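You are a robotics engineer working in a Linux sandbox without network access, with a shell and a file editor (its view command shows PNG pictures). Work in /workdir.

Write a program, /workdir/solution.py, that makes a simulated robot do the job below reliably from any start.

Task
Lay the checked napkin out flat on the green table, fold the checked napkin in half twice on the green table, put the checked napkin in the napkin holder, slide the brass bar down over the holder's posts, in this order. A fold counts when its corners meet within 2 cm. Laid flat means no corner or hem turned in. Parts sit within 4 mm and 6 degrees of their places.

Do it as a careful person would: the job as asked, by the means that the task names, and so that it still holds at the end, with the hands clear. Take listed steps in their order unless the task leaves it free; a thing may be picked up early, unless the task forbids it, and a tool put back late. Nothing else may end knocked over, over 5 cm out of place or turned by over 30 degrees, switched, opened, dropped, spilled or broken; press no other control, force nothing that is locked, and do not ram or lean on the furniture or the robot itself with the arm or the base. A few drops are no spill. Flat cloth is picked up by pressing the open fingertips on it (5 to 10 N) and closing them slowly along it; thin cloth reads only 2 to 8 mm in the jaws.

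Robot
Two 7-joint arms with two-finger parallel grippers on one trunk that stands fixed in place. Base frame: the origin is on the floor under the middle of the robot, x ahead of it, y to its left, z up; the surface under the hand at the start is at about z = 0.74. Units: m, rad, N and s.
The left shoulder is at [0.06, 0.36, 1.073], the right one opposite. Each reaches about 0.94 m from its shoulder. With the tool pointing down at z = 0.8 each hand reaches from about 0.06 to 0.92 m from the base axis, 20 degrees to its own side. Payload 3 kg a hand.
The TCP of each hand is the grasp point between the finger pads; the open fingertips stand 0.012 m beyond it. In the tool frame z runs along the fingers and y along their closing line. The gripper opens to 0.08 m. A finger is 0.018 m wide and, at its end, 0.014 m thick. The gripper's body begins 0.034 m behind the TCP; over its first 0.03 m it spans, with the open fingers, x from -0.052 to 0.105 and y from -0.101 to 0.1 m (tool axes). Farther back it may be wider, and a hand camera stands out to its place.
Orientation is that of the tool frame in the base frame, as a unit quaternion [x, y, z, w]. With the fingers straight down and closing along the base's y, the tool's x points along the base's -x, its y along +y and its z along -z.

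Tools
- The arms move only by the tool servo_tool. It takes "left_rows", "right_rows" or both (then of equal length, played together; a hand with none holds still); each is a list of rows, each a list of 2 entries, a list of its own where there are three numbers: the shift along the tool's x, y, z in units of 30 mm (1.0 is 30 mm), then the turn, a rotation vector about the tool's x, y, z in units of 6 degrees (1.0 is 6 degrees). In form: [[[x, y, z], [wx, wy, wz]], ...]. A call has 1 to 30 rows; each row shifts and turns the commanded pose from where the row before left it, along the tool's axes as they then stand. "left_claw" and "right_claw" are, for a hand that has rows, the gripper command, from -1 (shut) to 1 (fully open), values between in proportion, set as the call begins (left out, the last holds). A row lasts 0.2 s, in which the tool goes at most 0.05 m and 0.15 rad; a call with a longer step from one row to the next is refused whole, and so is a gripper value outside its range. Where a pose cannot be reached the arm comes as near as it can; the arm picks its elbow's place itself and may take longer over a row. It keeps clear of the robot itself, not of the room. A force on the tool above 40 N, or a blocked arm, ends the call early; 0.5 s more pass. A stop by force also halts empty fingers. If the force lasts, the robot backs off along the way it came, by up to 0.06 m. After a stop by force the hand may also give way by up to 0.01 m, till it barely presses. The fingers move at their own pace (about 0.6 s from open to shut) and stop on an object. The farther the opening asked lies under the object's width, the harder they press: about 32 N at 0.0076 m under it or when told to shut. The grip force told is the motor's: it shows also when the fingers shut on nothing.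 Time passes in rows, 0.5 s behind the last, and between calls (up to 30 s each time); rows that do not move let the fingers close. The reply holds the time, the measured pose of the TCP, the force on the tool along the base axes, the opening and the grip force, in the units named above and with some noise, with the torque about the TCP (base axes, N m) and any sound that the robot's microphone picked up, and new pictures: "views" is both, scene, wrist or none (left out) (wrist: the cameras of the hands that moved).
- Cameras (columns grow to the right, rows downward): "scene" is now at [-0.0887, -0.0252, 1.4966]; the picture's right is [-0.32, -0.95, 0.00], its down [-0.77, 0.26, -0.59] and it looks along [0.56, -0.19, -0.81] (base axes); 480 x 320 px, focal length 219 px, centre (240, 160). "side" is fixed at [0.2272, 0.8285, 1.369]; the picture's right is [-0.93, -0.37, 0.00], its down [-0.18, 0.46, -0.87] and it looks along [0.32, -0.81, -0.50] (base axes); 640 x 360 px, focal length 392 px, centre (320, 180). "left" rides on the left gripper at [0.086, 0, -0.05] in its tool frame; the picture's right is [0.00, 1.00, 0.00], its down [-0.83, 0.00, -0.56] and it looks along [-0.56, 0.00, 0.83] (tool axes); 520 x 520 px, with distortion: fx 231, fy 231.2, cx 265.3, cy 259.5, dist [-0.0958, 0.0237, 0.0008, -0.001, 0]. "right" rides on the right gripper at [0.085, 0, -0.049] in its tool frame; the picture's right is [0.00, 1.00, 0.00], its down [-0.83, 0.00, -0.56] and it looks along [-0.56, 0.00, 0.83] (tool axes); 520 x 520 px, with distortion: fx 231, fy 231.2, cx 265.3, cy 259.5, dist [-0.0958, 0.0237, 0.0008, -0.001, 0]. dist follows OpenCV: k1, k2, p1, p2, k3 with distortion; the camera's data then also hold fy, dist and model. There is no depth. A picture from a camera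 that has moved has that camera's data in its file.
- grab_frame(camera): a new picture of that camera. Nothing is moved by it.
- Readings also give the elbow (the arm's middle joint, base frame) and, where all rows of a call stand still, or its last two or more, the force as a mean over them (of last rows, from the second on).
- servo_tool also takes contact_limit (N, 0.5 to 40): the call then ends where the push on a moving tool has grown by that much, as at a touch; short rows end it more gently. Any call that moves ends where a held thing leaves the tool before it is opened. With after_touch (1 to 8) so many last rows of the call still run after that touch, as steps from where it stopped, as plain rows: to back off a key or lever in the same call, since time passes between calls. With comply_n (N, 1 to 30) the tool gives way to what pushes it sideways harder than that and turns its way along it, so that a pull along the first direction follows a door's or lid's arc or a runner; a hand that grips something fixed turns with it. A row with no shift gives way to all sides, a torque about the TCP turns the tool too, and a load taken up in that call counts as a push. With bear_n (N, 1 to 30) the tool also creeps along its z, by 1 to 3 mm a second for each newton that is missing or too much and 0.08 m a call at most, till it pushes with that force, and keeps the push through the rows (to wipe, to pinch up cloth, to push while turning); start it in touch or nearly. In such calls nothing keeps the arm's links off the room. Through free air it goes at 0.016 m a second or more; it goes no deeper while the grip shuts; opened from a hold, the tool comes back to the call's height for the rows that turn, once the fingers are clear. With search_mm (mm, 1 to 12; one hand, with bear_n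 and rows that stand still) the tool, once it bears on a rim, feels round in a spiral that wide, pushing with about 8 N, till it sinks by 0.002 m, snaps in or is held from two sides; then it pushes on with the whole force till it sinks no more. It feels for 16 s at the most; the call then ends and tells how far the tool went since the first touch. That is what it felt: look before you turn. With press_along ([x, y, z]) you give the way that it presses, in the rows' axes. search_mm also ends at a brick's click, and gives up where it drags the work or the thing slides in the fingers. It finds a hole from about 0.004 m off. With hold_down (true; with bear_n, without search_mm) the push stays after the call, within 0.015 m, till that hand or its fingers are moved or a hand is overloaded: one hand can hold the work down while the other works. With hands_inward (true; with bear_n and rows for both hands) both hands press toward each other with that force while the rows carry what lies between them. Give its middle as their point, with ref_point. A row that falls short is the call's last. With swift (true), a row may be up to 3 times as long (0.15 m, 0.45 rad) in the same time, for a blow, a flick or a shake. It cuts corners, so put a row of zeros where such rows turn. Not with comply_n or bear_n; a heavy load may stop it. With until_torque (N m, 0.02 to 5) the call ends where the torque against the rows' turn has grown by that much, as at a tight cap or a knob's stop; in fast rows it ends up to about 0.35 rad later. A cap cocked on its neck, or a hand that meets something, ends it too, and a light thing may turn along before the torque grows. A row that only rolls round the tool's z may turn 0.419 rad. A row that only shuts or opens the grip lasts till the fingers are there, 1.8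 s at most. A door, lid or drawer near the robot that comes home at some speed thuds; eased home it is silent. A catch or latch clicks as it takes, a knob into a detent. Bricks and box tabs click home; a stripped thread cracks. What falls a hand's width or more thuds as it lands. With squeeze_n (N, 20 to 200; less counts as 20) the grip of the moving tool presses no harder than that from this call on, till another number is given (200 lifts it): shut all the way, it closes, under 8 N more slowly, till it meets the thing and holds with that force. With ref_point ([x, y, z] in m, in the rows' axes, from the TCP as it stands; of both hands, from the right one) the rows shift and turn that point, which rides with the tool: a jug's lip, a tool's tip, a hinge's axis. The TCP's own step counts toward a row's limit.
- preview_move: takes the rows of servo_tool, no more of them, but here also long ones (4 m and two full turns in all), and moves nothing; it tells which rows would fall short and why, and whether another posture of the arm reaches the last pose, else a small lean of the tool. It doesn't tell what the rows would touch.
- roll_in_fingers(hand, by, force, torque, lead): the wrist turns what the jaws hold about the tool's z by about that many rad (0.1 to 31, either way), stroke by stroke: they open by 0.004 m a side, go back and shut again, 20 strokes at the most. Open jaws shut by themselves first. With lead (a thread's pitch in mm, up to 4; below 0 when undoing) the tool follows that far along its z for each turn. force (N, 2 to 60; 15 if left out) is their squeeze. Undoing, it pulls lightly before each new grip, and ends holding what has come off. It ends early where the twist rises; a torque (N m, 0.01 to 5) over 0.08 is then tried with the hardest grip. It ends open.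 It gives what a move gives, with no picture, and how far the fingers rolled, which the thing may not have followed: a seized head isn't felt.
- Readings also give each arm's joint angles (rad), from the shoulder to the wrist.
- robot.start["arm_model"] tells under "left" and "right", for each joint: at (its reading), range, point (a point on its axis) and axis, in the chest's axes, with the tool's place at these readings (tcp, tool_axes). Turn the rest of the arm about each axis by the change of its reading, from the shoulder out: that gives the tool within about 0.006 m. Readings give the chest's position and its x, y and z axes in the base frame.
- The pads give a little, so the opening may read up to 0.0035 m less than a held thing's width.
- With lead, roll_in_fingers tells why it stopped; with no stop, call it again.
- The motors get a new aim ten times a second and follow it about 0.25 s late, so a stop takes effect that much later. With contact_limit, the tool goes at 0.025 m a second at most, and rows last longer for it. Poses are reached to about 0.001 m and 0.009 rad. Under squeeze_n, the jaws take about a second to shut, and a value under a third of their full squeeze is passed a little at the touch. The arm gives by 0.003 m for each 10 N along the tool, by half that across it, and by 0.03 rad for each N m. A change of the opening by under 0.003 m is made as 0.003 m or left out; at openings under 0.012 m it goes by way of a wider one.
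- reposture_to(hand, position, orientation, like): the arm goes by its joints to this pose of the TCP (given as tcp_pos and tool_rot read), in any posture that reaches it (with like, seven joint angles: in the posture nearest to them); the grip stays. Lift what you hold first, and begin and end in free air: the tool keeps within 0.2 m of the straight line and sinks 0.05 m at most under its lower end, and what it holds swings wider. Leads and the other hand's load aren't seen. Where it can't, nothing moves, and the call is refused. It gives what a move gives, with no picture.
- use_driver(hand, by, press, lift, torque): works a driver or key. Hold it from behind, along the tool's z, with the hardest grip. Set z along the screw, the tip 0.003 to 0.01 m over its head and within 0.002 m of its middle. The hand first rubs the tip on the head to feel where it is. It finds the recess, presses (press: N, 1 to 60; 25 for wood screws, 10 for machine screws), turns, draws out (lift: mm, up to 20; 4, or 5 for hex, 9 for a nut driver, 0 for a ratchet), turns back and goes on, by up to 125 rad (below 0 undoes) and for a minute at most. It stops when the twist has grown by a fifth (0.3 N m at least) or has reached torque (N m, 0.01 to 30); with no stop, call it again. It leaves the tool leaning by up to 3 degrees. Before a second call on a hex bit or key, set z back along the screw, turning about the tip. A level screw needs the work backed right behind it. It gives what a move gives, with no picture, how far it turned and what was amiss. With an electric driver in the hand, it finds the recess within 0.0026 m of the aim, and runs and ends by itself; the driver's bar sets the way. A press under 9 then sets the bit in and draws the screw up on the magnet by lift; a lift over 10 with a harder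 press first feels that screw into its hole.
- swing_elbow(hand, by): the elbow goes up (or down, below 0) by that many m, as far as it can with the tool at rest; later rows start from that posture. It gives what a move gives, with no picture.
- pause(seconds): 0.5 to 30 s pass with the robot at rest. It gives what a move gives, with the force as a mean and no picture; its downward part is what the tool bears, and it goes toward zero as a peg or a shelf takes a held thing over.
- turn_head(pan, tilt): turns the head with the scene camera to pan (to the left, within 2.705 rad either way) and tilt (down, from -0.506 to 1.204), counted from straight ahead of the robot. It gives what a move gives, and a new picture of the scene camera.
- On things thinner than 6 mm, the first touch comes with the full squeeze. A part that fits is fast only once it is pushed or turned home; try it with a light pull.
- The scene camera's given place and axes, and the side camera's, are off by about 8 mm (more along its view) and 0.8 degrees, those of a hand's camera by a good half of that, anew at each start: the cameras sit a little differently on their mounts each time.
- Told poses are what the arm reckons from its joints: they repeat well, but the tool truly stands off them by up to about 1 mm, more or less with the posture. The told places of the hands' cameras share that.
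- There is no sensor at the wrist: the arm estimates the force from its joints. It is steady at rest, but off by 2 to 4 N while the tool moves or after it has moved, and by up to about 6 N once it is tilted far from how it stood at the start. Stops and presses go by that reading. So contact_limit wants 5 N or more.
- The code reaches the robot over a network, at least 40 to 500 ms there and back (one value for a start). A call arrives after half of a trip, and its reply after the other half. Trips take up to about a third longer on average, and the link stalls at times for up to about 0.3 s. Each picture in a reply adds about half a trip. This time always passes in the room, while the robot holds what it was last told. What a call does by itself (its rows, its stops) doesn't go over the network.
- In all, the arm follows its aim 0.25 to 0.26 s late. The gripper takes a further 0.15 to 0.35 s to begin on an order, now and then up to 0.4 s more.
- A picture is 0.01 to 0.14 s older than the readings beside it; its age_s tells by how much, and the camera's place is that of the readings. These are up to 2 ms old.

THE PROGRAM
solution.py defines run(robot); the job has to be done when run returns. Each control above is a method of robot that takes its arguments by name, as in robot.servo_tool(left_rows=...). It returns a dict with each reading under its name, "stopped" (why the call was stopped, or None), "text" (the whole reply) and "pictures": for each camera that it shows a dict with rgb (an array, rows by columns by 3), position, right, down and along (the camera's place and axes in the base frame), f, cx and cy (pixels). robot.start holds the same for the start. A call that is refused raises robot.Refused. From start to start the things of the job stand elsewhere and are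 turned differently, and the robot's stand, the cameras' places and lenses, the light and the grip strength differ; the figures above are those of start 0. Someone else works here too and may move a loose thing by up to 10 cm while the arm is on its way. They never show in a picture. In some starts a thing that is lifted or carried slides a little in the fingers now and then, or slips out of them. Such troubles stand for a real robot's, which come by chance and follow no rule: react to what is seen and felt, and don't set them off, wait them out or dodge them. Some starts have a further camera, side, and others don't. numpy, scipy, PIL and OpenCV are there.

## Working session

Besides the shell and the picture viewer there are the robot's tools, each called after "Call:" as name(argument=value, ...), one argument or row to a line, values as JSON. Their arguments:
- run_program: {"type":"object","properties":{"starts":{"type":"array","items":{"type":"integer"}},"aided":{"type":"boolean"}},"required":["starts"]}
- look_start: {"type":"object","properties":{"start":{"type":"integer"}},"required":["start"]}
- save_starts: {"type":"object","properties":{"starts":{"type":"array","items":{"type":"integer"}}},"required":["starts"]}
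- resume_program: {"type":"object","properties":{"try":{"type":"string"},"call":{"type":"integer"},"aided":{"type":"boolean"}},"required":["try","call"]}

Start 0 reads:
t: 0.0
left_tcp_pos: [0.6389, 0.0184, 1.0463]
left_tool_rot: [0.0, 1.0, 0.0, 0.0]
left_contact_force: [0.0, 0.0, 0.0]
left_torque: [0.0, 0.0, 0.0]
left_finger_gap: 0.0801
left_grip_force: 0.1
left_joint angles: [0.464, 0.403, 0.082, 1.581, -0.035, 1.159, 0.553]
left_elbow: [0.235, 0.265, 1.332]
right_tcp_pos: [0.3609, -0.4545, 1.045]
right_tool_rot: [0.0, 1.0, 0.0, -0.001]
right_contact_force: [0.0, 0.0, 0.0]
right_torque: [0.0, 0.0, 0.0]
right_finger_gap: 0.0801
right_grip_force: 0.0
right_joint angles: [-0.339, -0.73, 0.035, 2.8, 0.026, 1.073, -0.326]
right_elbow: [-0.0801, -0.308, 1.3641]
chest position: [0.0, -0.0001, 1.073]
chest axes: [[1.0, 0.0, 0.0], [0.0, 1.0, 0.0], [0.0, 0.0, 1.0]]
head pan, tilt: [-0.323, 0.941]
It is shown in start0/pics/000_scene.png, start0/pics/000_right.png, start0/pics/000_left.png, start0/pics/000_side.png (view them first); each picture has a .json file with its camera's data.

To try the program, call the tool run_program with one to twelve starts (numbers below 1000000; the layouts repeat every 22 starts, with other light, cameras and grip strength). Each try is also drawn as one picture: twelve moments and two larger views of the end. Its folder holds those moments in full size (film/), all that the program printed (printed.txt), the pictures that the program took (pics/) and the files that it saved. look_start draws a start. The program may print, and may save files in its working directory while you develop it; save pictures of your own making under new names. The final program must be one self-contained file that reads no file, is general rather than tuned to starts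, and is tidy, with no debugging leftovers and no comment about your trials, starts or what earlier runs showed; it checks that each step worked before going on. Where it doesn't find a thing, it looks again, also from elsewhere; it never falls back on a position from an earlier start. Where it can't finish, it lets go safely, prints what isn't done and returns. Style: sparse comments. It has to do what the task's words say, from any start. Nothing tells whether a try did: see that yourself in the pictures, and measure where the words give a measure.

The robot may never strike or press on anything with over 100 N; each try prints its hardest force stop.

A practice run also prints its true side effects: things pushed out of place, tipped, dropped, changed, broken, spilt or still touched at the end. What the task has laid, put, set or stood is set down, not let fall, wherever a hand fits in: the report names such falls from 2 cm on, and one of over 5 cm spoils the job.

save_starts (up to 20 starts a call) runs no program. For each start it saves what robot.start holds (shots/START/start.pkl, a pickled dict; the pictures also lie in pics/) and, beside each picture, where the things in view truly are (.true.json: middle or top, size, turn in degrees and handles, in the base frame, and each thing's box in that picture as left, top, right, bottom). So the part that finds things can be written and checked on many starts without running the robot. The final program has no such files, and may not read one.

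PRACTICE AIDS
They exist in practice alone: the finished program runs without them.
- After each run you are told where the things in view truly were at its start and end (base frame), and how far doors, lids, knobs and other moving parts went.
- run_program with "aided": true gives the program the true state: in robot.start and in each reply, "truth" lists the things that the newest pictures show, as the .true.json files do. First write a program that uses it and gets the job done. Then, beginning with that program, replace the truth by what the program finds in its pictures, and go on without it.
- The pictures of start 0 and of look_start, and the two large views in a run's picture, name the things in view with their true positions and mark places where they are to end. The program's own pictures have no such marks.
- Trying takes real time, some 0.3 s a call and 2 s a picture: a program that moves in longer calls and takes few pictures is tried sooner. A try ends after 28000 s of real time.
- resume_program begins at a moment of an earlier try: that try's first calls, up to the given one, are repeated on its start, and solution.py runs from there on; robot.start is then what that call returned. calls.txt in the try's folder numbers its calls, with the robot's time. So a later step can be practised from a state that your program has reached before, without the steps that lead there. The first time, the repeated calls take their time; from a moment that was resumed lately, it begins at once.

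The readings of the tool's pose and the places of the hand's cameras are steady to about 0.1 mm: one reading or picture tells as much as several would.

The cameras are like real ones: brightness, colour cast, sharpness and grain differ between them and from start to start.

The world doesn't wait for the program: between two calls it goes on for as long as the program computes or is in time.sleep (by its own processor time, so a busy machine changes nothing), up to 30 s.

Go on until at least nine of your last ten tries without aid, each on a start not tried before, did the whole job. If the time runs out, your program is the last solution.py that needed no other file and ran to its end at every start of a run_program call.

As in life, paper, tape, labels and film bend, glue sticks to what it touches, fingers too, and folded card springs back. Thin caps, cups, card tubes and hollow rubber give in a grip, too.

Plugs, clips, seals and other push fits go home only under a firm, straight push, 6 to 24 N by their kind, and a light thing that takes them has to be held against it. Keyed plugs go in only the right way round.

```bash
cd /workdir; ls -laR . | head -50; cat start0/pics/*.json; nproc; free -g; python3 -V
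```

```text
.:
total 16
drwxr-xr-x  4 agent agent 4096 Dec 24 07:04 .
drwxr-xr-x 22 root  root  4096 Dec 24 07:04 ..
drwxr-xr-x  2 agent agent 4096 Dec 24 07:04 pics
drwxr-xr-x  3 agent agent 4096 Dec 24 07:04 start0

./pics:
total 8
drwxr-xr-x 2 agent agent 4096 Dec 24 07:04 .
drwxr-xr-x 4 agent agent 4096 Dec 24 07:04 ..

./start0:
total 12
drwxr-xr-x 3 agent agent 4096 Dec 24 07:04 .
drwxr-xr-x 4 agent agent 4096 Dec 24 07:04 ..
drwxr-xr-x 2 agent agent 4096 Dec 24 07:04 pics

./start0/pics:
total 1124
drwxr-xr-x 2 agent agent   4096 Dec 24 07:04 .
drwxr-xr-x 3 agent agent   4096 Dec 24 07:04 ..
-rw-r--r-- 1 agent agent    272 Jan  1  1970 000_left.json
-rw-r--r-- 1 agent agent 317474 Jan  1  1970 000_left.png
-rw-r--r-- 1 agent agent    270 Jan  1  1970 000_right.json
-rw-r--r-- 1 agent agent 275666 Jan  1  1970 000_right.png
-rw-r--r-- 1 agent agent    200 Jan  1  1970 000_scene.json
-rw-r--r-- 1 agent agent 240529 Jan  1  1970 000_scene.png
-rw-r--r-- 1 agent agent    198 Jan  1  1970 000_side.json
-rw-r--r-- 1 agent agent 282741 Jan  1  1970 000_side.png
{"position": [0.5516, 0.0175, 1.0969], "right": [-0.0007, 1.0, 0.0008], "down": [0.8271, 0.0001, 0.5621], "along": [0.5621, 0.0011, -0.8271], "f": 231.0, "cx": 265.3, "cy": 259.5, "fy": 231.2, "dist": [-0.0958, 0.0237, 0.0008, -0.001, 0], "model": "radial", "age_s": 0.03}{"position": [0.2747, -0.4536, 1.0954], "right": [-0.0009, 1.0, 0.0012], "down": [0.8275, 0.0, 0.5616], "along": [0.5616, 0.0014, -0.8275], "f": 231.0, "cx": 265.3, "cy": 259.5, "fy": 231.2, "dist": [-0.0958, 0.0237, 0.0008, -0.001, 0], "model": "radial", "age_s": 0.02}{"position": [-0.0887, -0.0252, 1.4966], "right": [-0.3178, -0.9481, 0.0], "down": [-0.7662, 0.2568, -0.589], "along": [0.5585, -0.1872, -0.8081], "f": 218.6, "cx": 240.0, "cy": 160.0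, "age_s": 0.022}{"position": [0.2272, 0.8285, 1.369], "right": [-0.9304, -0.3667, 0.0], "down": [-0.1822, 0.4622, -0.8679], "along": [0.3182, -0.8074, -0.4968], "f": 391.8, "cx": 320.0, "cy": 180.0, "age_s": 0.034}2
               total        used        free      shared  buff/cache   available
Mem:               3           0           3           0           0           3
Swap:              0           0           0
Python 3.13.15
```

View /workdir/start0/pics/000_scene.png

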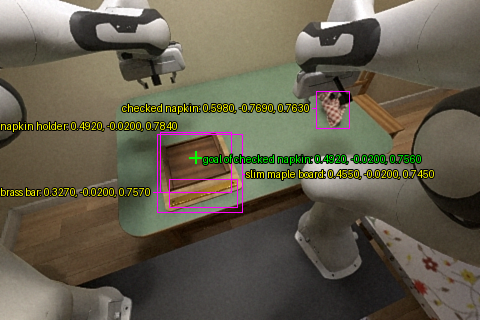

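View /workdir/start0/pics/000_right.png

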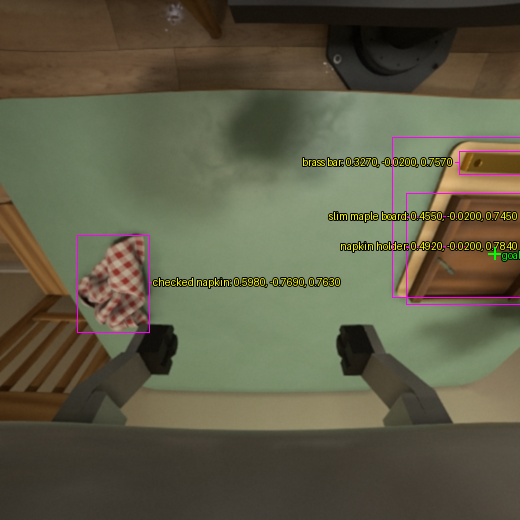

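View /workdir/start0/pics/000_left.png

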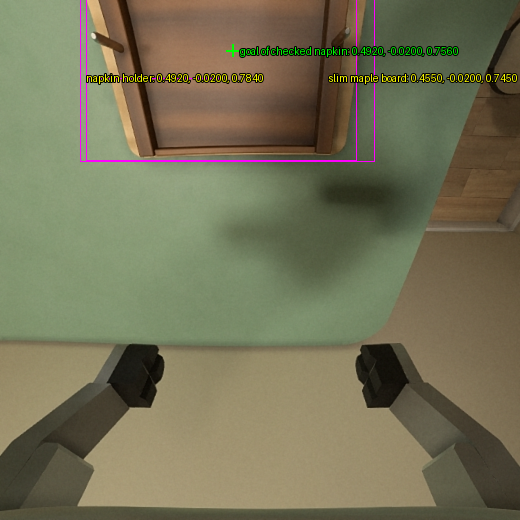

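View /workdir/start0/pics/000_side.png

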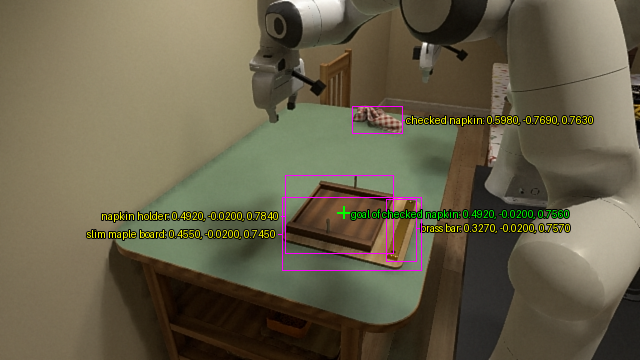

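Call:
save_starts(
  starts=[0,1,2,3,4,5,6,7,8,9,10,11,12,13,14,15,16,17,18,19],
)

```text
shots/0: start.pkl, pics/000_scene.true.json, pics/000_right.true.json, pics/000_left.true.json, pics/000_side.true.json
shots/1: start.pkl, pics/000_scene.true.json, pics/000_right.true.json, pics/000_left.true.json, pics/000_side.true.json
shots/2: start.pkl, pics/000_scene.true.json, pics/000_right.true.json, pics/000_left.true.json, pics/000_side.true.json
shots/3: start.pkl, pics/000_scene.true.json, pics/000_right.true.json, pics/000_left.true.json, pics/000_side.true.json
shots/4: start.pkl, pics/000_scene.true.json, pics/000_right.true.json, pics/000_left.true.json, pics/000_side.true.json
shots/5: start.pkl, pics/000_scene.true.json, pics/000_right.true.json, pics/000_left.true.json, pics/000_side.true.json
shots/6: start.pkl, pics/000_scene.true.json, pics/000_right.true.json, pics/000_left.true.json, pics/000_side.true.json
shots/7: start.pkl, pics/000_scene.true.json, pics/000_right.true.json, pics/000_left.true.json, pics/000_side.true.json
shots/8: start.pkl, pics/000_scene.true.json, pics/000_right.true.json, pics/000_left.true.json, pics/000_side.true.json
shots/9: start.pkl, pics/000_scene.true.json, pics/000_right.true.json, pics/000_left.true.json, pics/000_side.true.json
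shots/10: start.pkl, pics/000_scene.true.json, pics/000_right.true.json, pics/000_left.true.json, pics/000_side.true.json
shots/11: start.pkl, pics/000_scene.true.json, pics/000_right.true.json, pics/000_left.true.json, pics/000_side.true.json
shots/12: start.pkl, pics/000_scene.true.json, pics/000_right.true.json, pics/000_left.true.json, pics/000_side.true.json
shots/13: start.pkl, pics/000_scene.true.json, pics/000_right.true.json, pics/000_left.true.json, pics/000_side.true.json
shots/14: start.pkl, pics/000_scene.true.json, pics/000_right.true.json, pics/000_left.true.json, pics/000_side.true.json
shots/15: start.pkl, pics/000_scene.true.json, pics/000_right.true.json, pics/000_left.true.json, pics/000_side.true.json
shots/16: start.pkl, pics/000_scene.true.json, pics/000_right.true.json, pics/000_left.true.json, pics/000_side.true.json
shots/17: start.pkl, pics/000_scene.true.json, pics/000_right.true.json, pics/000_left.true.json, pics/000_side.true.json
shots/18: start.pkl, pics/000_scene.true.json, pics/000_right.true.json, pics/000_left.true.json, pics/000_side.true.json
shots/19: start.pkl, pics/000_scene.true.json, pics/000_right.true.json, pics/000_left.true.json, pics/000_side.true.json
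```

Call:
save_starts(
  starts=[20,21,22,23,24,25],
)

```text
shots/20: start.pkl, pics/000_scene.true.json, pics/000_right.true.json, pics/000_left.true.json, pics/000_side.true.json
shots/21: start.pkl, pics/000_scene.true.json, pics/000_right.true.json, pics/000_left.true.json, pics/000_side.true.json
shots/22: start.pkl, pics/000_scene.true.json, pics/000_right.true.json, pics/000_left.true.json, pics/000_side.true.json
shots/23: start.pkl, pics/000_scene.true.json, pics/000_right.true.json, pics/000_left.true.json, pics/000_side.true.json
shots/24: start.pkl, pics/000_scene.true.json, pics/000_right.true.json, pics/000_left.true.json, pics/000_side.true.json
shots/25: start.pkl, pics/000_scene.true.json, pics/000_right.true.json, pics/000_left.true.json, pics/000_side.true.json
```

```bash
cd /workdir; ls -R shots/0; cat shots/0/pics/000_scene.true.json; echo; python3 -c "
import pickle
s=pickle.load(open('shots/0/start.pkl','rb'))
for k,v in s.items():
    if k=='pictures':
        for c,p in v.items(): print(c,{a:(b.shape if hasattr(b,'shape') and b.ndim>1 else b) for a,b in p.items()})
    else: print(k,repr(v))
"; pip list 2>/dev/null
```

```text
shots/0:
pics
start.pkl

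shots/0/pics:
000_left.json
000_left.png
000_left.true.json
000_right.json
000_right.png
000_right.true.json
000_scene.json
000_scene.png
000_scene.true.json
000_side.json
000_side.png
000_side.true.json
{"time_s": 0.0, "things": [{"name": "checked napkin", "centre": [0.598, -0.769, 0.763], "corners": [[0.685, -0.722, 0.751], [0.462, -0.673, 0.743], [0.474, -0.729, 0.769], [0.638, -0.844, 0.741]], "top_z": 0.805, "own_corners": [[0.69, -0.733, 0.741], [0.639, -0.831, 0.746], [0.643, -0.822, 0.763], [0.462, -0.673, 0.743]], "lies_open": 0.22, "box": [316, 91, 349, 128]}, {"name": "green table", "top": [0.646, -0.3, 0.74], "size": [1.16, 0.762], "yaw": -90.0}, {"name": "napkin holder", "top": [0.492, -0.02, 0.756], "size": [0.206, 0.206], "yaw": -90.0}, {"name": "brass bar", "centre": [0.327, -0.02, 0.757], "size": [0.258, 0.026, 0.014], "yaw": -90.0, "tilt": 0, "foot_top_z": [0.75, 0.764], "box": [169, 179, 237, 207]}, {"name": "napkin holder", "centre": [0.492, -0.02, 0.784], "size": [0.25, 0.226, 0.068], "yaw": -90.0, "tilt": 0, "foot_top_z": [0.75, 0.818], "box": [160, 132, 231, 192]}, {"name": "slim maple board", "centre": [0.455, -0.02, 0.745], "size": [0.3, 0.31, 0.01], "yaw": -90.0, "tilt": 0, "foot_top_z": [0.74, 0.75], "box": [157, 134, 242, 212]}]}
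stopped None
text 't: 0.0\nleft_tcp_pos: [0.6389, 0.0184, 1.0463]\nleft_tool_rot: [0.0, 1.0, 0.0, 0.0]\nleft_contact_force: [0.0, 0.0, 0.0]\nleft_torque: [0.0, 0.0, 0.0]\nleft_finger_gap: 0.0801\nleft_grip_force: 0.1\nleft_joint angles: [0.464, 0.403, 0.082, 1.581, -0.035, 1.159, 0.553]\nleft_elbow: [0.235, 0.265, 1.332]\nright_tcp_pos: [0.3609, -0.4545, 1.045]\nright_tool_rot: [0.0, 1.0, 0.0, -0.001]\nright_contact_force: [0.0, 0.0, 0.0]\nright_torque: [0.0, 0.0, 0.0]\nright_finger_gap: 0.0801\nright_grip_force: 0.0\nright_joint angles: [-0.339, -0.73, 0.035, 2.8, 0.026, 1.073, -0.326]\nright_elbow: [-0.0801, -0.308, 1.3641]\nchest position: [0.0, -0.0001, 1.073]\nchest axes: [[1.0, 0.0, 0.0], [0.0, 1.0, 0.0], [0.0, 0.0, 1.0]]\nhead pan, tilt: [-0.323, 0.941]'
t 0.0
left_tcp_pos [0.6389, 0.0184, 1.0463]
left_tool_rot [0.0, 1.0, 0.0, 0.0]
left_contact_force [0.0, 0.0, 0.0]
left_torque [0.0, 0.0, 0.0]
left_finger_gap 0.0801
left_grip_force 0.1
left_joint angles [0.464, 0.403, 0.082, 1.581, -0.035, 1.159, 0.553]
left_elbow [0.235, 0.265, 1.332]
right_tcp_pos [0.3609, -0.4545, 1.045]
right_tool_rot [0.0, 1.0, 0.0, -0.001]
right_contact_force [0.0, 0.0, 0.0]
right_torque [0.0, 0.0, 0.0]
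right_finger_gap 0.0801
right_grip_force 0.0
right_joint angles [-0.339, -0.73, 0.035, 2.8, 0.026, 1.073, -0.326]
right_elbow [-0.0801, -0.308, 1.3641]
chest position [0.0, -0.0001, 1.073]
chest axes [[1.0, 0.0, 0.0], [0.0, 1.0, 0.0], [0.0, 0.0, 1.0]]
head pan, tilt [-0.323, 0.941]
scene {'position': array([-0.0887, -0.0252,  1.4966]), 'right': array([-0.3178, -0.9481,  0.    ]), 'down': array([-0.7662,  0.2568, -0.589 ]), 'along': array([ 0.5585, -0.1872, -0.8081]), 'f': 218.6, 'cx': 240.0, 'cy': 160.0, 'age_s': 0.022, 'rgb': (320, 480, 3)}
right {'position': array([ 0.2747, -0.4536,  1.0954]), 'right': array([-9.0e-04,  1.0e+00,  1.2e-03]), 'down': array([0.8275, 0.    , 0.5616]), 'along': array([ 0.5616,  0.0014, -0.8275]), 'f': 231.0, 'cx': 265.3, 'cy': 259.5, 'fy': 231.2, 'dist': array([-0.0958,  0.0237,  0.0008, -0.001 ,  0.    ]), 'model': 'radial', 'age_s': 0.02, 'rgb': (520, 520, 3)}
left {'position': array([0.5516, 0.0175, 1.0969]), 'right': array([-7.e-04,  1.e+00,  8.e-04]), 'down': array([8.271e-01, 1.000e-04, 5.621e-01]), 'along': array([ 0.5621,  0.0011, -0.8271]), 'f': 231.0, 'cx': 265.3, 'cy': 259.5, 'fy': 231.2, 'dist': array([-0.0958,  0.0237,  0.0008, -0.001 ,  0.    ]), 'model': 'radial', 'age_s': 0.03, 'rgb': (520, 520, 3)}
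side {'position': array([0.2272, 0.8285, 1.369 ]), 'right': array([-0.9304, -0.3667,  0.    ]), 'down': array([-0.1822,  0.4622, -0.8679]), 'along': array([ 0.3182, -0.8074, -0.4968]), 'f': 391.8, 'cx': 320.0, 'cy': 180.0, 'age_s': 0.034, 'rgb': (360, 640, 3)}
arm_model {'left': {'at': [0.46513, 0.40265, 0.08151, 1.58109, -0.03473, 1.15942, 0.55379], 'range': [[-2.86234, 2.86234], [-1.72788, 1.72788], [-2.86234, 2.86234], [0.10472, 3.03687], [-2.86234, 2.86234], [-0.57596, 3.12414], [-3.64774, 2.07694]], 'point': [[0.06, 0.36, 0.0], [0.06, 0.36, 0.0], [0.1707, 0.3045, 0.2907], [0.2353, 0.2645, 0.2585], [0.5641, 0.0645, 0.1805], [0.5641, 0.0645, 0.1805], [0.639, 0.0182, 0.0735]], 'axis': [[0.0, 0.0, -1.0], [0.4485, 0.8938, 0.0], [-0.3502, 0.1757, -0.92], [0.5139, 0.8572, -0.0319], [-0.7795, 0.4822, 0.3999], [0.5261, 0.8504, 0.0], [0.0001, -0.0001, 1.0]], 'slides': [False, False, False, False, False, False, False], 'tcp': [0.6389, 0.0182, -0.0265], 'tool_axes': [[-1.0, 0.0001, 0.0001], [0.0001, 1.0, 0.0001], [-0.0001, 0.0001, -1.0]]}, 'right': {'at': [-0.33912, -0.72955, 0.03403, 2.79933, 0.02583, 1.07268, -0.32603], 'range': [[-2.86234, 2.86234], [-1.72788, 1.72788], [-2.86234, 2.86234], [0.10472, 3.03687], [-2.86234, 2.86234], [-0.57596, 3.12414], [-3.64774, 2.07694]], 'point': [[0.06, -0.36, 0.0], [0.06, -0.36, 0.0], [-0.1386, -0.2899, 0.2356], [-0.0797, -0.3077, 0.2905], [0.2778, -0.4264, 0.1791], [0.2778, -0.4264, 0.1791], [0.361, -0.4545, 0.072]], 'axis': [[0.0, 0.0, 1.0], [0.3327, 0.943, 0.0], [-0.6285, 0.2217, 0.7455], [0.3085, 0.9509, -0.0227], [0.8317, -0.2813, -0.4787], [0.3203, 0.9473, -0.0001], [-0.001, 0.0003, -1.0]], 'slides': [False, False, False, False, False, False, False], 'tcp': [0.3609, -0.4545, -0.028], 'tool_axes': [[-1.0, 0.0, 0.001], [0.0, 1.0, 0.0003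], [-0.001, 0.0003, -1.0]]}}
```

```bash
cd /workdir; cat > sum.py <<'E'
import json,pickle,glob
for i in range(26):
    s=pickle.load(open(f'shots/{i}/start.pkl','rb'))
    th={}
    for f in glob.glob(f'shots/{i}/pics/*.true.json'):
        for t in json.load(open(f))['things']:
            th[t['name']+('T' if 'top' in t else '')]=t
    print(i,[k for k in s if k in('side',)], s['left_tcp_pos'],s['right_tcp_pos'],s['head pan, tilt'],s['chest position'])
    for k,t in th.items():
        print('    ',k,{a:b for a,b in t.items() if a not in('name','box','corners','own_corners','tilt')})
E
python3 sum.py; python3 -c "
import cv2,scipy,numpy,PIL;print(cv2.__version__,scipy.__version__,numpy.__version__,PIL.__version__)"; python3 -c "import matplotlib" ; python3 -c "import mujoco"; which gcc g++ cc
```

```text
0 [] [0.6389, 0.0184, 1.0463] [0.3609, -0.4545, 1.045] [-0.323, 0.941] [0.0, -0.0001, 1.073]
     checked napkin {'centre': [0.598, -0.769, 0.763], 'top_z': 0.805, 'lies_open': 0.22}
     green tableT {'top': [0.646, -0.3, 0.74], 'size': [1.16, 0.762], 'yaw': -90.0}
     napkin holderT {'top': [0.492, -0.02, 0.756], 'size': [0.206, 0.206], 'yaw': -90.0}
     brass bar {'centre': [0.327, -0.02, 0.757], 'size': [0.258, 0.026, 0.014], 'yaw': -90.0, 'foot_top_z': [0.75, 0.764]}
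     napkin holder {'centre': [0.492, -0.02, 0.784], 'size': [0.25, 0.226, 0.068], 'yaw': -90.0, 'foot_top_z': [0.75, 0.818]}
     slim maple board {'centre': [0.455, -0.02, 0.745], 'size': [0.3, 0.31, 0.01], 'yaw': -90.0, 'foot_top_z': [0.74, 0.75]}
1 [] [0.4765, -0.0917, 1.0286] [0.4028, -0.5051, 1.0833] [-0.354, 0.962] [-0.0001, -0.0001, 1.0729]
     checked napkin {'centre': [0.519, -0.756, 0.76], 'top_z': 0.799, 'lies_open': 0.25}
     green tableT {'top': [0.596, -0.35, 0.74], 'size': [1.16, 0.762], 'yaw': -90.0}
     napkin holderT {'top': [0.442, -0.07, 0.756], 'size': [0.206, 0.206], 'yaw': -90.0}
     brass bar {'centre': [0.277, -0.07, 0.757], 'size': [0.258, 0.026, 0.014], 'yaw': -90.0, 'foot_top_z': [0.75, 0.764]}
     napkin holder {'centre': [0.442, -0.07, 0.784], 'size': [0.25, 0.226, 0.068], 'yaw': -90.0, 'foot_top_z': [0.75, 0.818]}
     slim maple board {'centre': [0.405, -0.07, 0.745], 'size': [0.3, 0.31, 0.01], 'yaw': -90.0, 'foot_top_z': [0.74, 0.75]}
2 [] [0.5943, -0.0095, 1.0576] [0.4301, -0.4787, 1.0607] [-0.318, 0.974] [0.0001, 0.0, 1.0729]
     checked napkin {'centre': [0.547, -0.731, 0.76], 'top_z': 0.796, 'lies_open': 0.26}
     green tableT {'top': [0.596, -0.3, 0.74], 'size': [1.16, 0.762], 'yaw': -90.0}
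     napkin holderT {'top': [0.442, -0.02, 0.756], 'size': [0.206, 0.206], 'yaw': -90.0}
     brass bar {'centre': [0.277, -0.02, 0.757], 'size': [0.258, 0.026, 0.014], 'yaw': -90.0, 'foot_top_z': [0.75, 0.764]}
     napkin holder {'centre': [0.442, -0.02, 0.784], 'size': [0.25, 0.226, 0.068], 'yaw': -90.0, 'foot_top_z': [0.75, 0.818]}
     slim maple board {'centre': [0.405, -0.02, 0.745], 'size': [0.3, 0.31, 0.01], 'yaw': -90.0, 'foot_top_z': [0.74, 0.75]}
3 [] [0.4843, -0.0235, 1.0072] [0.3682, -0.4216, 1.0348] [-0.305, 0.977] [0.0, -0.0001, 1.0731]
     checked napkin {'centre': [0.598, -0.76, 0.76], 'top_z': 0.803, 'lies_open': 0.29}
     green tableT {'top': [0.596, -0.3, 0.74], 'size': [1.16, 0.762], 'yaw': -90.0}
     napkin holderT {'top': [0.442, -0.02, 0.756], 'size': [0.206, 0.206], 'yaw': -90.0}
     brass bar {'centre': [0.277, -0.02, 0.757], 'size': [0.258, 0.026, 0.014], 'yaw': -90.0, 'foot_top_z': [0.75, 0.764]}
     napkin holder {'centre': [0.442, -0.02, 0.784], 'size': [0.25, 0.226, 0.068], 'yaw': -90.0, 'foot_top_z': [0.75, 0.818]}
     slim maple board {'centre': [0.405, -0.02, 0.745], 'size': [0.3, 0.31, 0.01], 'yaw': -90.0, 'foot_top_z': [0.74, 0.75]}
4 [] [0.4082, -0.0376, 1.0587] [0.3039, -0.4488, 1.0985] [-0.361, 0.967] [0.0001, 0.0002, 1.073]
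     checked napkin {'centre': [0.512, -0.759, 0.76], 'top_z': 0.799, 'lies_open': 0.26}
     green tableT {'top': [0.596, -0.35, 0.74], 'size': [1.16, 0.762], 'yaw': -90.0}
     napkin holderT {'top': [0.442, -0.07, 0.756], 'size': [0.206, 0.206], 'yaw': -90.0}
     brass bar {'centre': [0.258, 0.023, 0.757], 'size': [0.258, 0.026, 0.014], 'yaw': -99.0, 'foot_top_z': [0.75, 0.764]}
     napkin holder {'centre': [0.442, -0.07, 0.784], 'size': [0.25, 0.226, 0.068], 'yaw': -90.0, 'foot_top_z': [0.75, 0.818]}
     slim maple board {'centre': [0.405, -0.07, 0.745], 'size': [0.3, 0.31, 0.01], 'yaw': -90.0, 'foot_top_z': [0.74, 0.75]}
5 [] [0.4786, -0.0724, 1.0304] [0.3528, -0.4071, 1.0466] [-0.367, 0.955] [0.0, -0.0, 1.0731]
     checked napkin {'centre': [0.522, -0.798, 0.762], 'top_z': 0.8, 'lies_open': 0.27}
     green tableT {'top': [0.596, -0.35, 0.74], 'size': [1.16, 0.762], 'yaw': -90.0}
     napkin holderT {'top': [0.442, -0.07, 0.756], 'size': [0.206, 0.206], 'yaw': -90.0}
     brass bar {'centre': [0.277, -0.07, 0.757], 'size': [0.258, 0.026, 0.014], 'yaw': -90.0, 'foot_top_z': [0.75, 0.764]}
     napkin holder {'centre': [0.442, -0.07, 0.784], 'size': [0.25, 0.226, 0.068], 'yaw': -90.0, 'foot_top_z': [0.75, 0.818]}
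     slim maple board {'centre': [0.405, -0.07, 0.745], 'size': [0.3, 0.31, 0.01], 'yaw': -90.0, 'foot_top_z': [0.74, 0.75]}
6 [] [0.6226, 0.0212, 1.0155] [0.4048, -0.4799, 1.0446] [-0.291, 0.929] [0.0001, 0.0001, 1.0731]
     checked napkin {'centre': [0.574, -0.739, 0.761], 'top_z': 0.798, 'lies_open': 0.23}
     green tableT {'top': [0.646, -0.3, 0.74], 'size': [1.16, 0.762], 'yaw': -90.0}
     napkin holderT {'top': [0.492, -0.02, 0.756], 'size': [0.206, 0.206], 'yaw': -90.0}
     brass bar {'centre': [0.315, 0.0, 0.757], 'size': [0.258, 0.026, 0.014], 'yaw': -94.0, 'foot_top_z': [0.75, 0.764]}
     napkin holder {'centre': [0.492, -0.02, 0.784], 'size': [0.25, 0.226, 0.068], 'yaw': -90.0, 'foot_top_z': [0.75, 0.818]}
     slim maple board {'centre': [0.455, -0.02, 0.745], 'size': [0.3, 0.31, 0.01], 'yaw': -90.0, 'foot_top_z': [0.74, 0.75]}
7 [] [0.5169, 0.0047, 1.0804] [0.3839, -0.4555, 1.0504] [-0.297, 0.958] [-0.0, 0.0001, 1.0731]
     checked napkin {'centre': [0.591, -0.734, 0.761], 'top_z': 0.797, 'lies_open': 0.29}
     green tableT {'top': [0.596, -0.3, 0.74], 'size': [1.16, 0.762], 'yaw': -90.0}
     napkin holderT {'top': [0.442, -0.02, 0.756], 'size': [0.206, 0.206], 'yaw': -90.0}
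     brass bar {'centre': [0.267, 0.074, 0.757], 'size': [0.258, 0.026, 0.014], 'yaw': -103.0, 'foot_top_z': [0.75, 0.764]}
     napkin holder {'centre': [0.442, -0.02, 0.784], 'size': [0.25, 0.226, 0.068], 'yaw': -90.0, 'foot_top_z': [0.75, 0.818]}
     slim maple board {'centre': [0.405, -0.02, 0.745], 'size': [0.3, 0.31, 0.01], 'yaw': -90.0, 'foot_top_z': [0.74, 0.75]}
8 [] [0.5434, -0.0412, 1.0804] [0.4221, -0.4299, 1.0801] [-0.272, 0.915] [0.0001, 0.0001, 1.0731]
     checked napkin {'centre': [0.583, -0.72, 0.763], 'top_z': 0.808, 'lies_open': 0.27}
     green tableT {'top': [0.646, -0.3, 0.74], 'size': [1.16, 0.762], 'yaw': -90.0}
     napkin holderT {'top': [0.492, -0.02, 0.756], 'size': [0.206, 0.206], 'yaw': -90.0}
     brass bar {'centre': [0.327, -0.02, 0.757], 'size': [0.258, 0.026, 0.014], 'yaw': -90.0, 'foot_top_z': [0.75, 0.764]}
     napkin holder {'centre': [0.492, -0.02, 0.784], 'size': [0.25, 0.226, 0.068], 'yaw': -90.0, 'foot_top_z': [0.75, 0.818]}
     slim maple board {'centre': [0.455, -0.02, 0.745], 'size': [0.3, 0.31, 0.01], 'yaw': -90.0, 'foot_top_z': [0.74, 0.75]}
9 [] [0.4813, -0.0638, 0.9891] [0.3699, -0.3911, 1.0582] [-0.351, 0.974] [-0.0001, 0.0001, 1.073]
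     checked napkin {'centre': [0.631, -0.789, 0.763], 'top_z': 0.804, 'lies_open': 0.21}
     green tableT {'top': [0.596, -0.35, 0.74], 'size': [1.16, 0.762], 'yaw': -90.0}
     napkin holderT {'top': [0.442, -0.07, 0.756], 'size': [0.206, 0.206], 'yaw': -90.0}
     brass bar {'centre': [0.277, -0.07, 0.757], 'size': [0.258, 0.026, 0.014], 'yaw': -90.0, 'foot_top_z': [0.75, 0.764]}
     napkin holder {'centre': [0.442, -0.07, 0.784], 'size': [0.25, 0.226, 0.068], 'yaw': -90.0, 'foot_top_z': [0.75, 0.818]}
     slim maple board {'centre': [0.405, -0.07, 0.745], 'size': [0.3, 0.31, 0.01], 'yaw': -90.0, 'foot_top_z': [0.74, 0.75]}
10 [] [0.6971, 0.038, 1.0029] [0.3858, -0.4928, 1.0607] [-0.225, 0.888] [-0.0, 0.0, 1.073]
     checked napkin {'centre': [0.623, -0.721, 0.76], 'top_z': 0.799, 'lies_open': 0.28}
     green tableT {'top': [0.646, -0.3, 0.74], 'size': [1.16, 0.762], 'yaw': -90.0}
     napkin holderT {'top': [0.492, -0.02, 0.756], 'size': [0.206, 0.206], 'yaw': -90.0}
     brass bar {'centre': [0.316, 0.005, 0.757], 'size': [0.258, 0.026, 0.014], 'yaw': -76.0, 'foot_top_z': [0.75, 0.764]}
     napkin holder {'centre': [0.492, -0.02, 0.784], 'size': [0.25, 0.226, 0.068], 'yaw': -90.0, 'foot_top_z': [0.75, 0.818]}
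     slim maple board {'centre': [0.455, -0.02, 0.745], 'size': [0.3, 0.31, 0.01], 'yaw': -90.0, 'foot_top_z': [0.74, 0.75]}
11 [] [0.5785, -0.0142, 1.0668] [0.3913, -0.5493, 1.0115] [-0.319, 0.941] [-0.0, 0.0, 1.0728]
     checked napkin {'centre': [0.56, -0.775, 0.759], 'top_z': 0.799, 'lies_open': 0.27}
     green tableT {'top': [0.596, -0.35, 0.74], 'size': [1.16, 0.762], 'yaw': -90.0}
     napkin holderT {'top': [0.442, -0.07, 0.756], 'size': [0.206, 0.206], 'yaw': -90.0}
     brass bar {'centre': [0.277, -0.07, 0.757], 'size': [0.258, 0.026, 0.014], 'yaw': -90.0, 'foot_top_z': [0.75, 0.764]}
     napkin holder {'centre': [0.442, -0.07, 0.784], 'size': [0.25, 0.226, 0.068], 'yaw': -90.0, 'foot_top_z': [0.75, 0.818]}
     slim maple board {'centre': [0.405, -0.07, 0.745], 'size': [0.3, 0.31, 0.01], 'yaw': -90.0, 'foot_top_z': [0.74, 0.75]}
12 [] [0.482, -0.0586, 0.9941] [0.391, -0.4, 1.0735] [-0.311, 0.935] [-0.0002, -0.0001, 1.0729]
     checked napkin {'centre': [0.524, -0.735, 0.759], 'top_z': 0.794, 'lies_open': 0.26}
     green tableT {'top': [0.646, -0.3, 0.74], 'size': [1.16, 0.762], 'yaw': -90.0}
     napkin holderT {'top': [0.492, -0.02, 0.756], 'size': [0.206, 0.206], 'yaw': -90.0}
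     brass bar {'centre': [0.327, -0.02, 0.757], 'size': [0.258, 0.026, 0.014], 'yaw': -90.0, 'foot_top_z': [0.75, 0.764]}
     napkin holder {'centre': [0.492, -0.02, 0.784], 'size': [0.25, 0.226, 0.068], 'yaw': -90.0, 'foot_top_z': [0.75, 0.818]}
     slim maple board {'centre': [0.455, -0.02, 0.745], 'size': [0.3, 0.31, 0.01], 'yaw': -90.0, 'foot_top_z': [0.74, 0.75]}
13 [] [0.4836, -0.0454, 1.028] [0.3343, -0.3946, 1.0909] [-0.258, 0.937] [0.0, -0.0002, 1.073]
     checked napkin {'centre': [0.61, -0.707, 0.759], 'top_z': 0.793, 'lies_open': 0.25}
     green tableT {'top': [0.596, -0.3, 0.74], 'size': [1.16, 0.762], 'yaw': -90.0}
     napkin holderT {'top': [0.442, -0.02, 0.756], 'size': [0.206, 0.206], 'yaw': -90.0}
     brass bar {'centre': [0.269, -0.097, 0.757], 'size': [0.258, 0.026, 0.014], 'yaw': -85.0, 'foot_top_z': [0.75, 0.764]}
     napkin holder {'centre': [0.442, -0.02, 0.784], 'size': [0.25, 0.226, 0.068], 'yaw': -90.0, 'foot_top_z': [0.75, 0.818]}
     slim maple board {'centre': [0.405, -0.02, 0.745], 'size': [0.3, 0.31, 0.01], 'yaw': -90.0, 'foot_top_z': [0.74, 0.75]}
14 [] [0.6794, 0.0038, 1.001] [0.4354, -0.5108, 0.991] [-0.234, 0.904] [-0.0002, -0.0001, 1.073]
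     checked napkin {'centre': [0.552, -0.694, 0.764], 'top_z': 0.815, 'lies_open': 0.29}
     green tableT {'top': [0.646, -0.3, 0.74], 'size': [1.16, 0.762], 'yaw': -90.0}
     napkin holderT {'top': [0.492, -0.02, 0.756], 'size': [0.206, 0.206], 'yaw': -90.0}
     brass bar {'centre': [0.322, 0.056, 0.757], 'size': [0.258, 0.026, 0.014], 'yaw': -104.0, 'foot_top_z': [0.75, 0.764]}
     napkin holder {'centre': [0.492, -0.02, 0.784], 'size': [0.25, 0.226, 0.068], 'yaw': -90.0, 'foot_top_z': [0.75, 0.818]}
     slim maple board {'centre': [0.455, -0.02, 0.745], 'size': [0.3, 0.31, 0.01], 'yaw': -90.0, 'foot_top_z': [0.74, 0.75]}
15 [] [0.554, 0.0386, 1.0547] [0.4925, -0.4737, 1.0675] [-0.305, 0.939] [0.0001, -0.0, 1.0732]
     checked napkin {'centre': [0.548, -0.756, 0.76], 'top_z': 0.808, 'lies_open': 0.29}
     green tableT {'top': [0.646, -0.3, 0.74], 'size': [1.16, 0.762], 'yaw': -90.0}
     napkin holderT {'top': [0.492, -0.02, 0.756], 'size': [0.206, 0.206], 'yaw': -90.0}
     brass bar {'centre': [0.305, -0.006, 0.757], 'size': [0.258, 0.026, 0.014], 'yaw': -70.0, 'foot_top_z': [0.75, 0.764]}
     napkin holder {'centre': [0.492, -0.02, 0.784], 'size': [0.25, 0.226, 0.068], 'yaw': -90.0, 'foot_top_z': [0.75, 0.818]}
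     slim maple board {'centre': [0.455, -0.02, 0.745], 'size': [0.3, 0.31, 0.01], 'yaw': -90.0, 'foot_top_z': [0.74, 0.75]}
16 [] [0.5784, -0.0964, 1.0973] [0.3852, -0.5503, 1.0479] [-0.328, 0.953] [-0.0001, 0.0, 1.073]
     checked napkin {'centre': [0.564, -0.756, 0.763], 'top_z': 0.806, 'lies_open': 0.22}
     green tableT {'top': [0.596, -0.35, 0.74], 'size': [1.16, 0.762], 'yaw': -90.0}
     napkin holderT {'top': [0.442, -0.07, 0.756], 'size': [0.206, 0.206], 'yaw': -90.0}
     brass bar {'centre': [0.276, 0.016, 0.757], 'size': [0.258, 0.026, 0.014], 'yaw': -98.0, 'foot_top_z': [0.75, 0.764]}
     napkin holder {'centre': [0.442, -0.07, 0.784], 'size': [0.25, 0.226, 0.068], 'yaw': -90.0, 'foot_top_z': [0.75, 0.818]}
     slim maple board {'centre': [0.405, -0.07, 0.745], 'size': [0.3, 0.31, 0.01], 'yaw': -90.0, 'foot_top_z': [0.74, 0.75]}
17 [] [0.4841, -0.0288, 0.9901] [0.4885, -0.4655, 1.0166] [-0.307, 0.944] [0.0, 0.0002, 1.073]
     checked napkin {'centre': [0.583, -0.699, 0.761], 'top_z': 0.806, 'lies_open': 0.28}
     green tableT {'top': [0.646, -0.3, 0.74], 'size': [1.16, 0.762], 'yaw': -90.0}
     napkin holderT {'top': [0.492, -0.02, 0.756], 'size': [0.206, 0.206], 'yaw': -90.0}
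     brass bar {'centre': [0.319, 0.069, 0.757], 'size': [0.258, 0.026, 0.014], 'yaw': 96.0, 'foot_top_z': [0.75, 0.764]}
     napkin holder {'centre': [0.492, -0.02, 0.784], 'size': [0.25, 0.226, 0.068], 'yaw': -90.0, 'foot_top_z': [0.75, 0.818]}
     slim maple board {'centre': [0.455, -0.02, 0.745], 'size': [0.3, 0.31, 0.01], 'yaw': -90.0, 'foot_top_z': [0.74, 0.75]}
18 [] [0.407, -0.0527, 1.0646] [0.3939, -0.4787, 1.051] [-0.279, 0.949] [-0.0002, -0.0001, 1.073]
     checked napkin {'centre': [0.545, -0.715, 0.764], 'top_z': 0.814, 'lies_open': 0.27}
     green tableT {'top': [0.596, -0.3, 0.74], 'size': [1.16, 0.762], 'yaw': -90.0}
     napkin holderT {'top': [0.442, -0.02, 0.756], 'size': [0.206, 0.206], 'yaw': -90.0}
     brass bar {'centre': [0.277, -0.02, 0.757], 'size': [0.258, 0.026, 0.014], 'yaw': -90.0, 'foot_top_z': [0.75, 0.764]}
     napkin holder {'centre': [0.442, -0.02, 0.784], 'size': [0.25, 0.226, 0.068], 'yaw': -90.0, 'foot_top_z': [0.75, 0.818]}
     slim maple board {'centre': [0.405, -0.02, 0.745], 'size': [0.3, 0.31, 0.01], 'yaw': -90.0, 'foot_top_z': [0.74, 0.75]}
19 [] [0.4836, -0.0371, 1.0091] [0.4275, -0.4203, 1.0842] [-0.267, 0.944] [0.0001, 0.0001, 1.0732]
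     checked napkin {'centre': [0.562, -0.733, 0.761], 'top_z': 0.798, 'lies_open': 0.28}
     green tableT {'top': [0.596, -0.3, 0.74], 'size': [1.16, 0.762], 'yaw': -90.0}
     napkin holderT {'top': [0.442, -0.02, 0.756], 'size': [0.206, 0.206], 'yaw': -90.0}
     brass bar {'centre': [0.277, -0.02, 0.757], 'size': [0.258, 0.026, 0.014], 'yaw': -90.0, 'foot_top_z': [0.75, 0.764]}
     napkin holder {'centre': [0.442, -0.02, 0.784], 'size': [0.25, 0.226, 0.068], 'yaw': -90.0, 'foot_top_z': [0.75, 0.818]}
     slim maple board {'centre': [0.405, -0.02, 0.745], 'size': [0.3, 0.31, 0.01], 'yaw': -90.0, 'foot_top_z': [0.74, 0.75]}
20 [] [0.5628, -0.0273, 1.0271] [0.3932, -0.3497, 1.0409] [-0.314, 0.942] [-0.0, -0.0002, 1.0731]
     checked napkin {'centre': [0.613, -0.717, 0.764], 'top_z': 0.806, 'lies_open': 0.23}
     green tableT {'top': [0.646, -0.3, 0.74], 'size': [1.16, 0.762], 'yaw': -90.0}
     napkin holderT {'top': [0.492, -0.02, 0.756], 'size': [0.206, 0.206], 'yaw': -90.0}
     brass bar {'centre': [0.327, -0.02, 0.757], 'size': [0.258, 0.026, 0.014], 'yaw': -90.0, 'foot_top_z': [0.75, 0.764]}
     napkin holder {'centre': [0.492, -0.02, 0.784], 'size': [0.25, 0.226, 0.068], 'yaw': -90.0, 'foot_top_z': [0.75, 0.818]}
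     slim maple board {'centre': [0.455, -0.02, 0.745], 'size': [0.3, 0.31, 0.01], 'yaw': -90.0, 'foot_top_z': [0.74, 0.75]}
21 [] [0.4808, -0.0629, 1.0271] [0.4384, -0.5102, 1.0565] [-0.251, 0.935] [0.0, -0.0001, 1.0731]
     checked napkin {'centre': [0.523, -0.727, 0.762], 'top_z': 0.804, 'lies_open': 0.21}
     green tableT {'top': [0.596, -0.3, 0.74], 'size': [1.16, 0.762], 'yaw': -90.0}
     napkin holderT {'top': [0.442, -0.02, 0.756], 'size': [0.206, 0.206], 'yaw': -90.0}
     brass bar {'centre': [0.277, -0.02, 0.757], 'size': [0.258, 0.026, 0.014], 'yaw': -90.0, 'foot_top_z': [0.75, 0.764]}
     napkin holder {'centre': [0.442, -0.02, 0.784], 'size': [0.25, 0.226, 0.068], 'yaw': -90.0, 'foot_top_z': [0.75, 0.818]}
     slim maple board {'centre': [0.405, -0.02, 0.745], 'size': [0.3, 0.31, 0.01], 'yaw': -90.0, 'foot_top_z': [0.74, 0.75]}
22 [] [0.6143, -0.023, 1.0095] [0.4665, -0.4374, 0.9915] [-0.305, 0.941] [-0.0001, -0.0001, 1.0729]
     checked napkin {'centre': [0.598, -0.769, 0.763], 'top_z': 0.805, 'lies_open': 0.22}
     green tableT {'top': [0.646, -0.3, 0.74], 'size': [1.16, 0.762], 'yaw': -90.0}
     napkin holderT {'top': [0.492, -0.02, 0.756], 'size': [0.206, 0.206], 'yaw': -90.0}
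     brass bar {'centre': [0.327, -0.02, 0.757], 'size': [0.258, 0.026, 0.014], 'yaw': -90.0, 'foot_top_z': [0.75, 0.764]}
     napkin holder {'centre': [0.492, -0.02, 0.784], 'size': [0.25, 0.226, 0.068], 'yaw': -90.0, 'foot_top_z': [0.75, 0.818]}
     slim maple board {'centre': [0.455, -0.02, 0.745], 'size': [0.3, 0.31, 0.01], 'yaw': -90.0, 'foot_top_z': [0.74, 0.75]}
23 [] [0.4827, -0.0511, 1.0424] [0.4083, -0.5336, 1.0194] [-0.382, 0.969] [-0.0002, -0.0001, 1.073]
     checked napkin {'centre': [0.519, -0.756, 0.76], 'top_z': 0.799, 'lies_open': 0.25}
     green tableT {'top': [0.596, -0.35, 0.74], 'size': [1.16, 0.762], 'yaw': -90.0}
     napkin holderT {'top': [0.442, -0.07, 0.756], 'size': [0.206, 0.206], 'yaw': -90.0}
     brass bar {'centre': [0.277, -0.07, 0.757], 'size': [0.258, 0.026, 0.014], 'yaw': -90.0, 'foot_top_z': [0.75, 0.764]}
     napkin holder {'centre': [0.442, -0.07, 0.784], 'size': [0.25, 0.226, 0.068], 'yaw': -90.0, 'foot_top_z': [0.75, 0.818]}
     slim maple board {'centre': [0.405, -0.07, 0.745], 'size': [0.3, 0.31, 0.01], 'yaw': -90.0, 'foot_top_z': [0.74, 0.75]}
24 [] [0.4791, -0.0748, 1.0208] [0.3697, -0.3608, 1.0867] [-0.339, 0.972] [0.0001, 0.0, 1.073]
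     checked napkin {'centre': [0.547, -0.731, 0.76], 'top_z': 0.796, 'lies_open': 0.26}
     green tableT {'top': [0.596, -0.3, 0.74], 'size': [1.16, 0.762], 'yaw': -90.0}
     napkin holderT {'top': [0.442, -0.02, 0.756], 'size': [0.206, 0.206], 'yaw': -90.0}
     brass bar {'centre': [0.277, -0.02, 0.757], 'size': [0.258, 0.026, 0.014], 'yaw': -90.0, 'foot_top_z': [0.75, 0.764]}
     napkin holder {'centre': [0.442, -0.02, 0.784], 'size': [0.25, 0.226, 0.068], 'yaw': -90.0, 'foot_top_z': [0.75, 0.818]}
     slim maple board {'centre': [0.405, -0.02, 0.745], 'size': [0.3, 0.31, 0.01], 'yaw': -90.0, 'foot_top_z': [0.74, 0.75]}
25 [] [0.4825, -0.0511, 1.0266] [0.3419, -0.4354, 1.0911] [-0.283, 0.955] [-0.0001, -0.0, 1.0732]
     checked napkin {'centre': [0.598, -0.76, 0.76], 'top_z': 0.803, 'lies_open': 0.29}
     green tableT {'top': [0.596, -0.3, 0.74], 'size': [1.16, 0.762], 'yaw': -90.0}
     napkin holderT {'top': [0.442, -0.02, 0.756], 'size': [0.206, 0.206], 'yaw': -90.0}
     brass bar {'centre': [0.277, -0.02, 0.757], 'size': [0.258, 0.026, 0.014], 'yaw': -90.0, 'foot_top_z': [0.75, 0.764]}
     napkin holder {'centre': [0.442, -0.02, 0.784], 'size': [0.25, 0.226, 0.068], 'yaw': -90.0, 'foot_top_z': [0.75, 0.818]}
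     slim maple board {'centre': [0.405, -0.02, 0.745], 'size': [0.3, 0.31, 0.01], 'yaw': -90.0, 'foot_top_z': [0.74, 0.75]}
4.12.0 1.16.1 2.3.5 12.3.0Traceback (most recent call last):
  File "<string>", line 1, in <module>
    import matplotlib
ModuleNotFoundError: No module named 'matplotlib'
which: no gcc in (/usr/local/sbin:/usr/local/bin:/usr/sbin:/usr/bin:/sbin:/bin)
which: no g++ in (/usr/local/sbin:/usr/local/bin:/usr/sbin:/usr/bin:/sbin:/bin)
which: no cc in (/usr/local/sbin:/usr/local/bin:/usr/sbin:/usr/bin:/sbin:/bin)
```

```bash
cd /workdir; mkdir -p v; cat > mont.py <<'E'
import pickle,numpy as np,cv2
ims=[]
for i in range(24):
    s=pickle.load(open(f'shots/{i}/start.pkl','rb'))
    im=s['scene']['rgb'][:,:,::-1].copy()
    cv2.putText(im,str(i),(5,20),0,0.7,(0,255,255),2)
    ims.append(im)
for k in range(2):
    cv2.imwrite(f'v/m{k}.png',np.vstack([np.hstack(ims[k*12+r*3:k*12+r*3+3]) for r in range(4)]))
E
python3 mont.py
```

```text
Traceback (most recent call last):
  File "/workdir/mont.py", line 5, in <module>
    im=s['scene']['rgb'][:,:,::-1].copy()
       ~^^^^^^^^^
KeyError: 'scene'
```

View /workdir/v/m0.png

```text
The path /workdir/v/m0.png does not exist. Please provide a valid path.
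```

View /workdir/v/m1.png

```text
The path /workdir/v/m1.png does not exist. Please provide a valid path.
```

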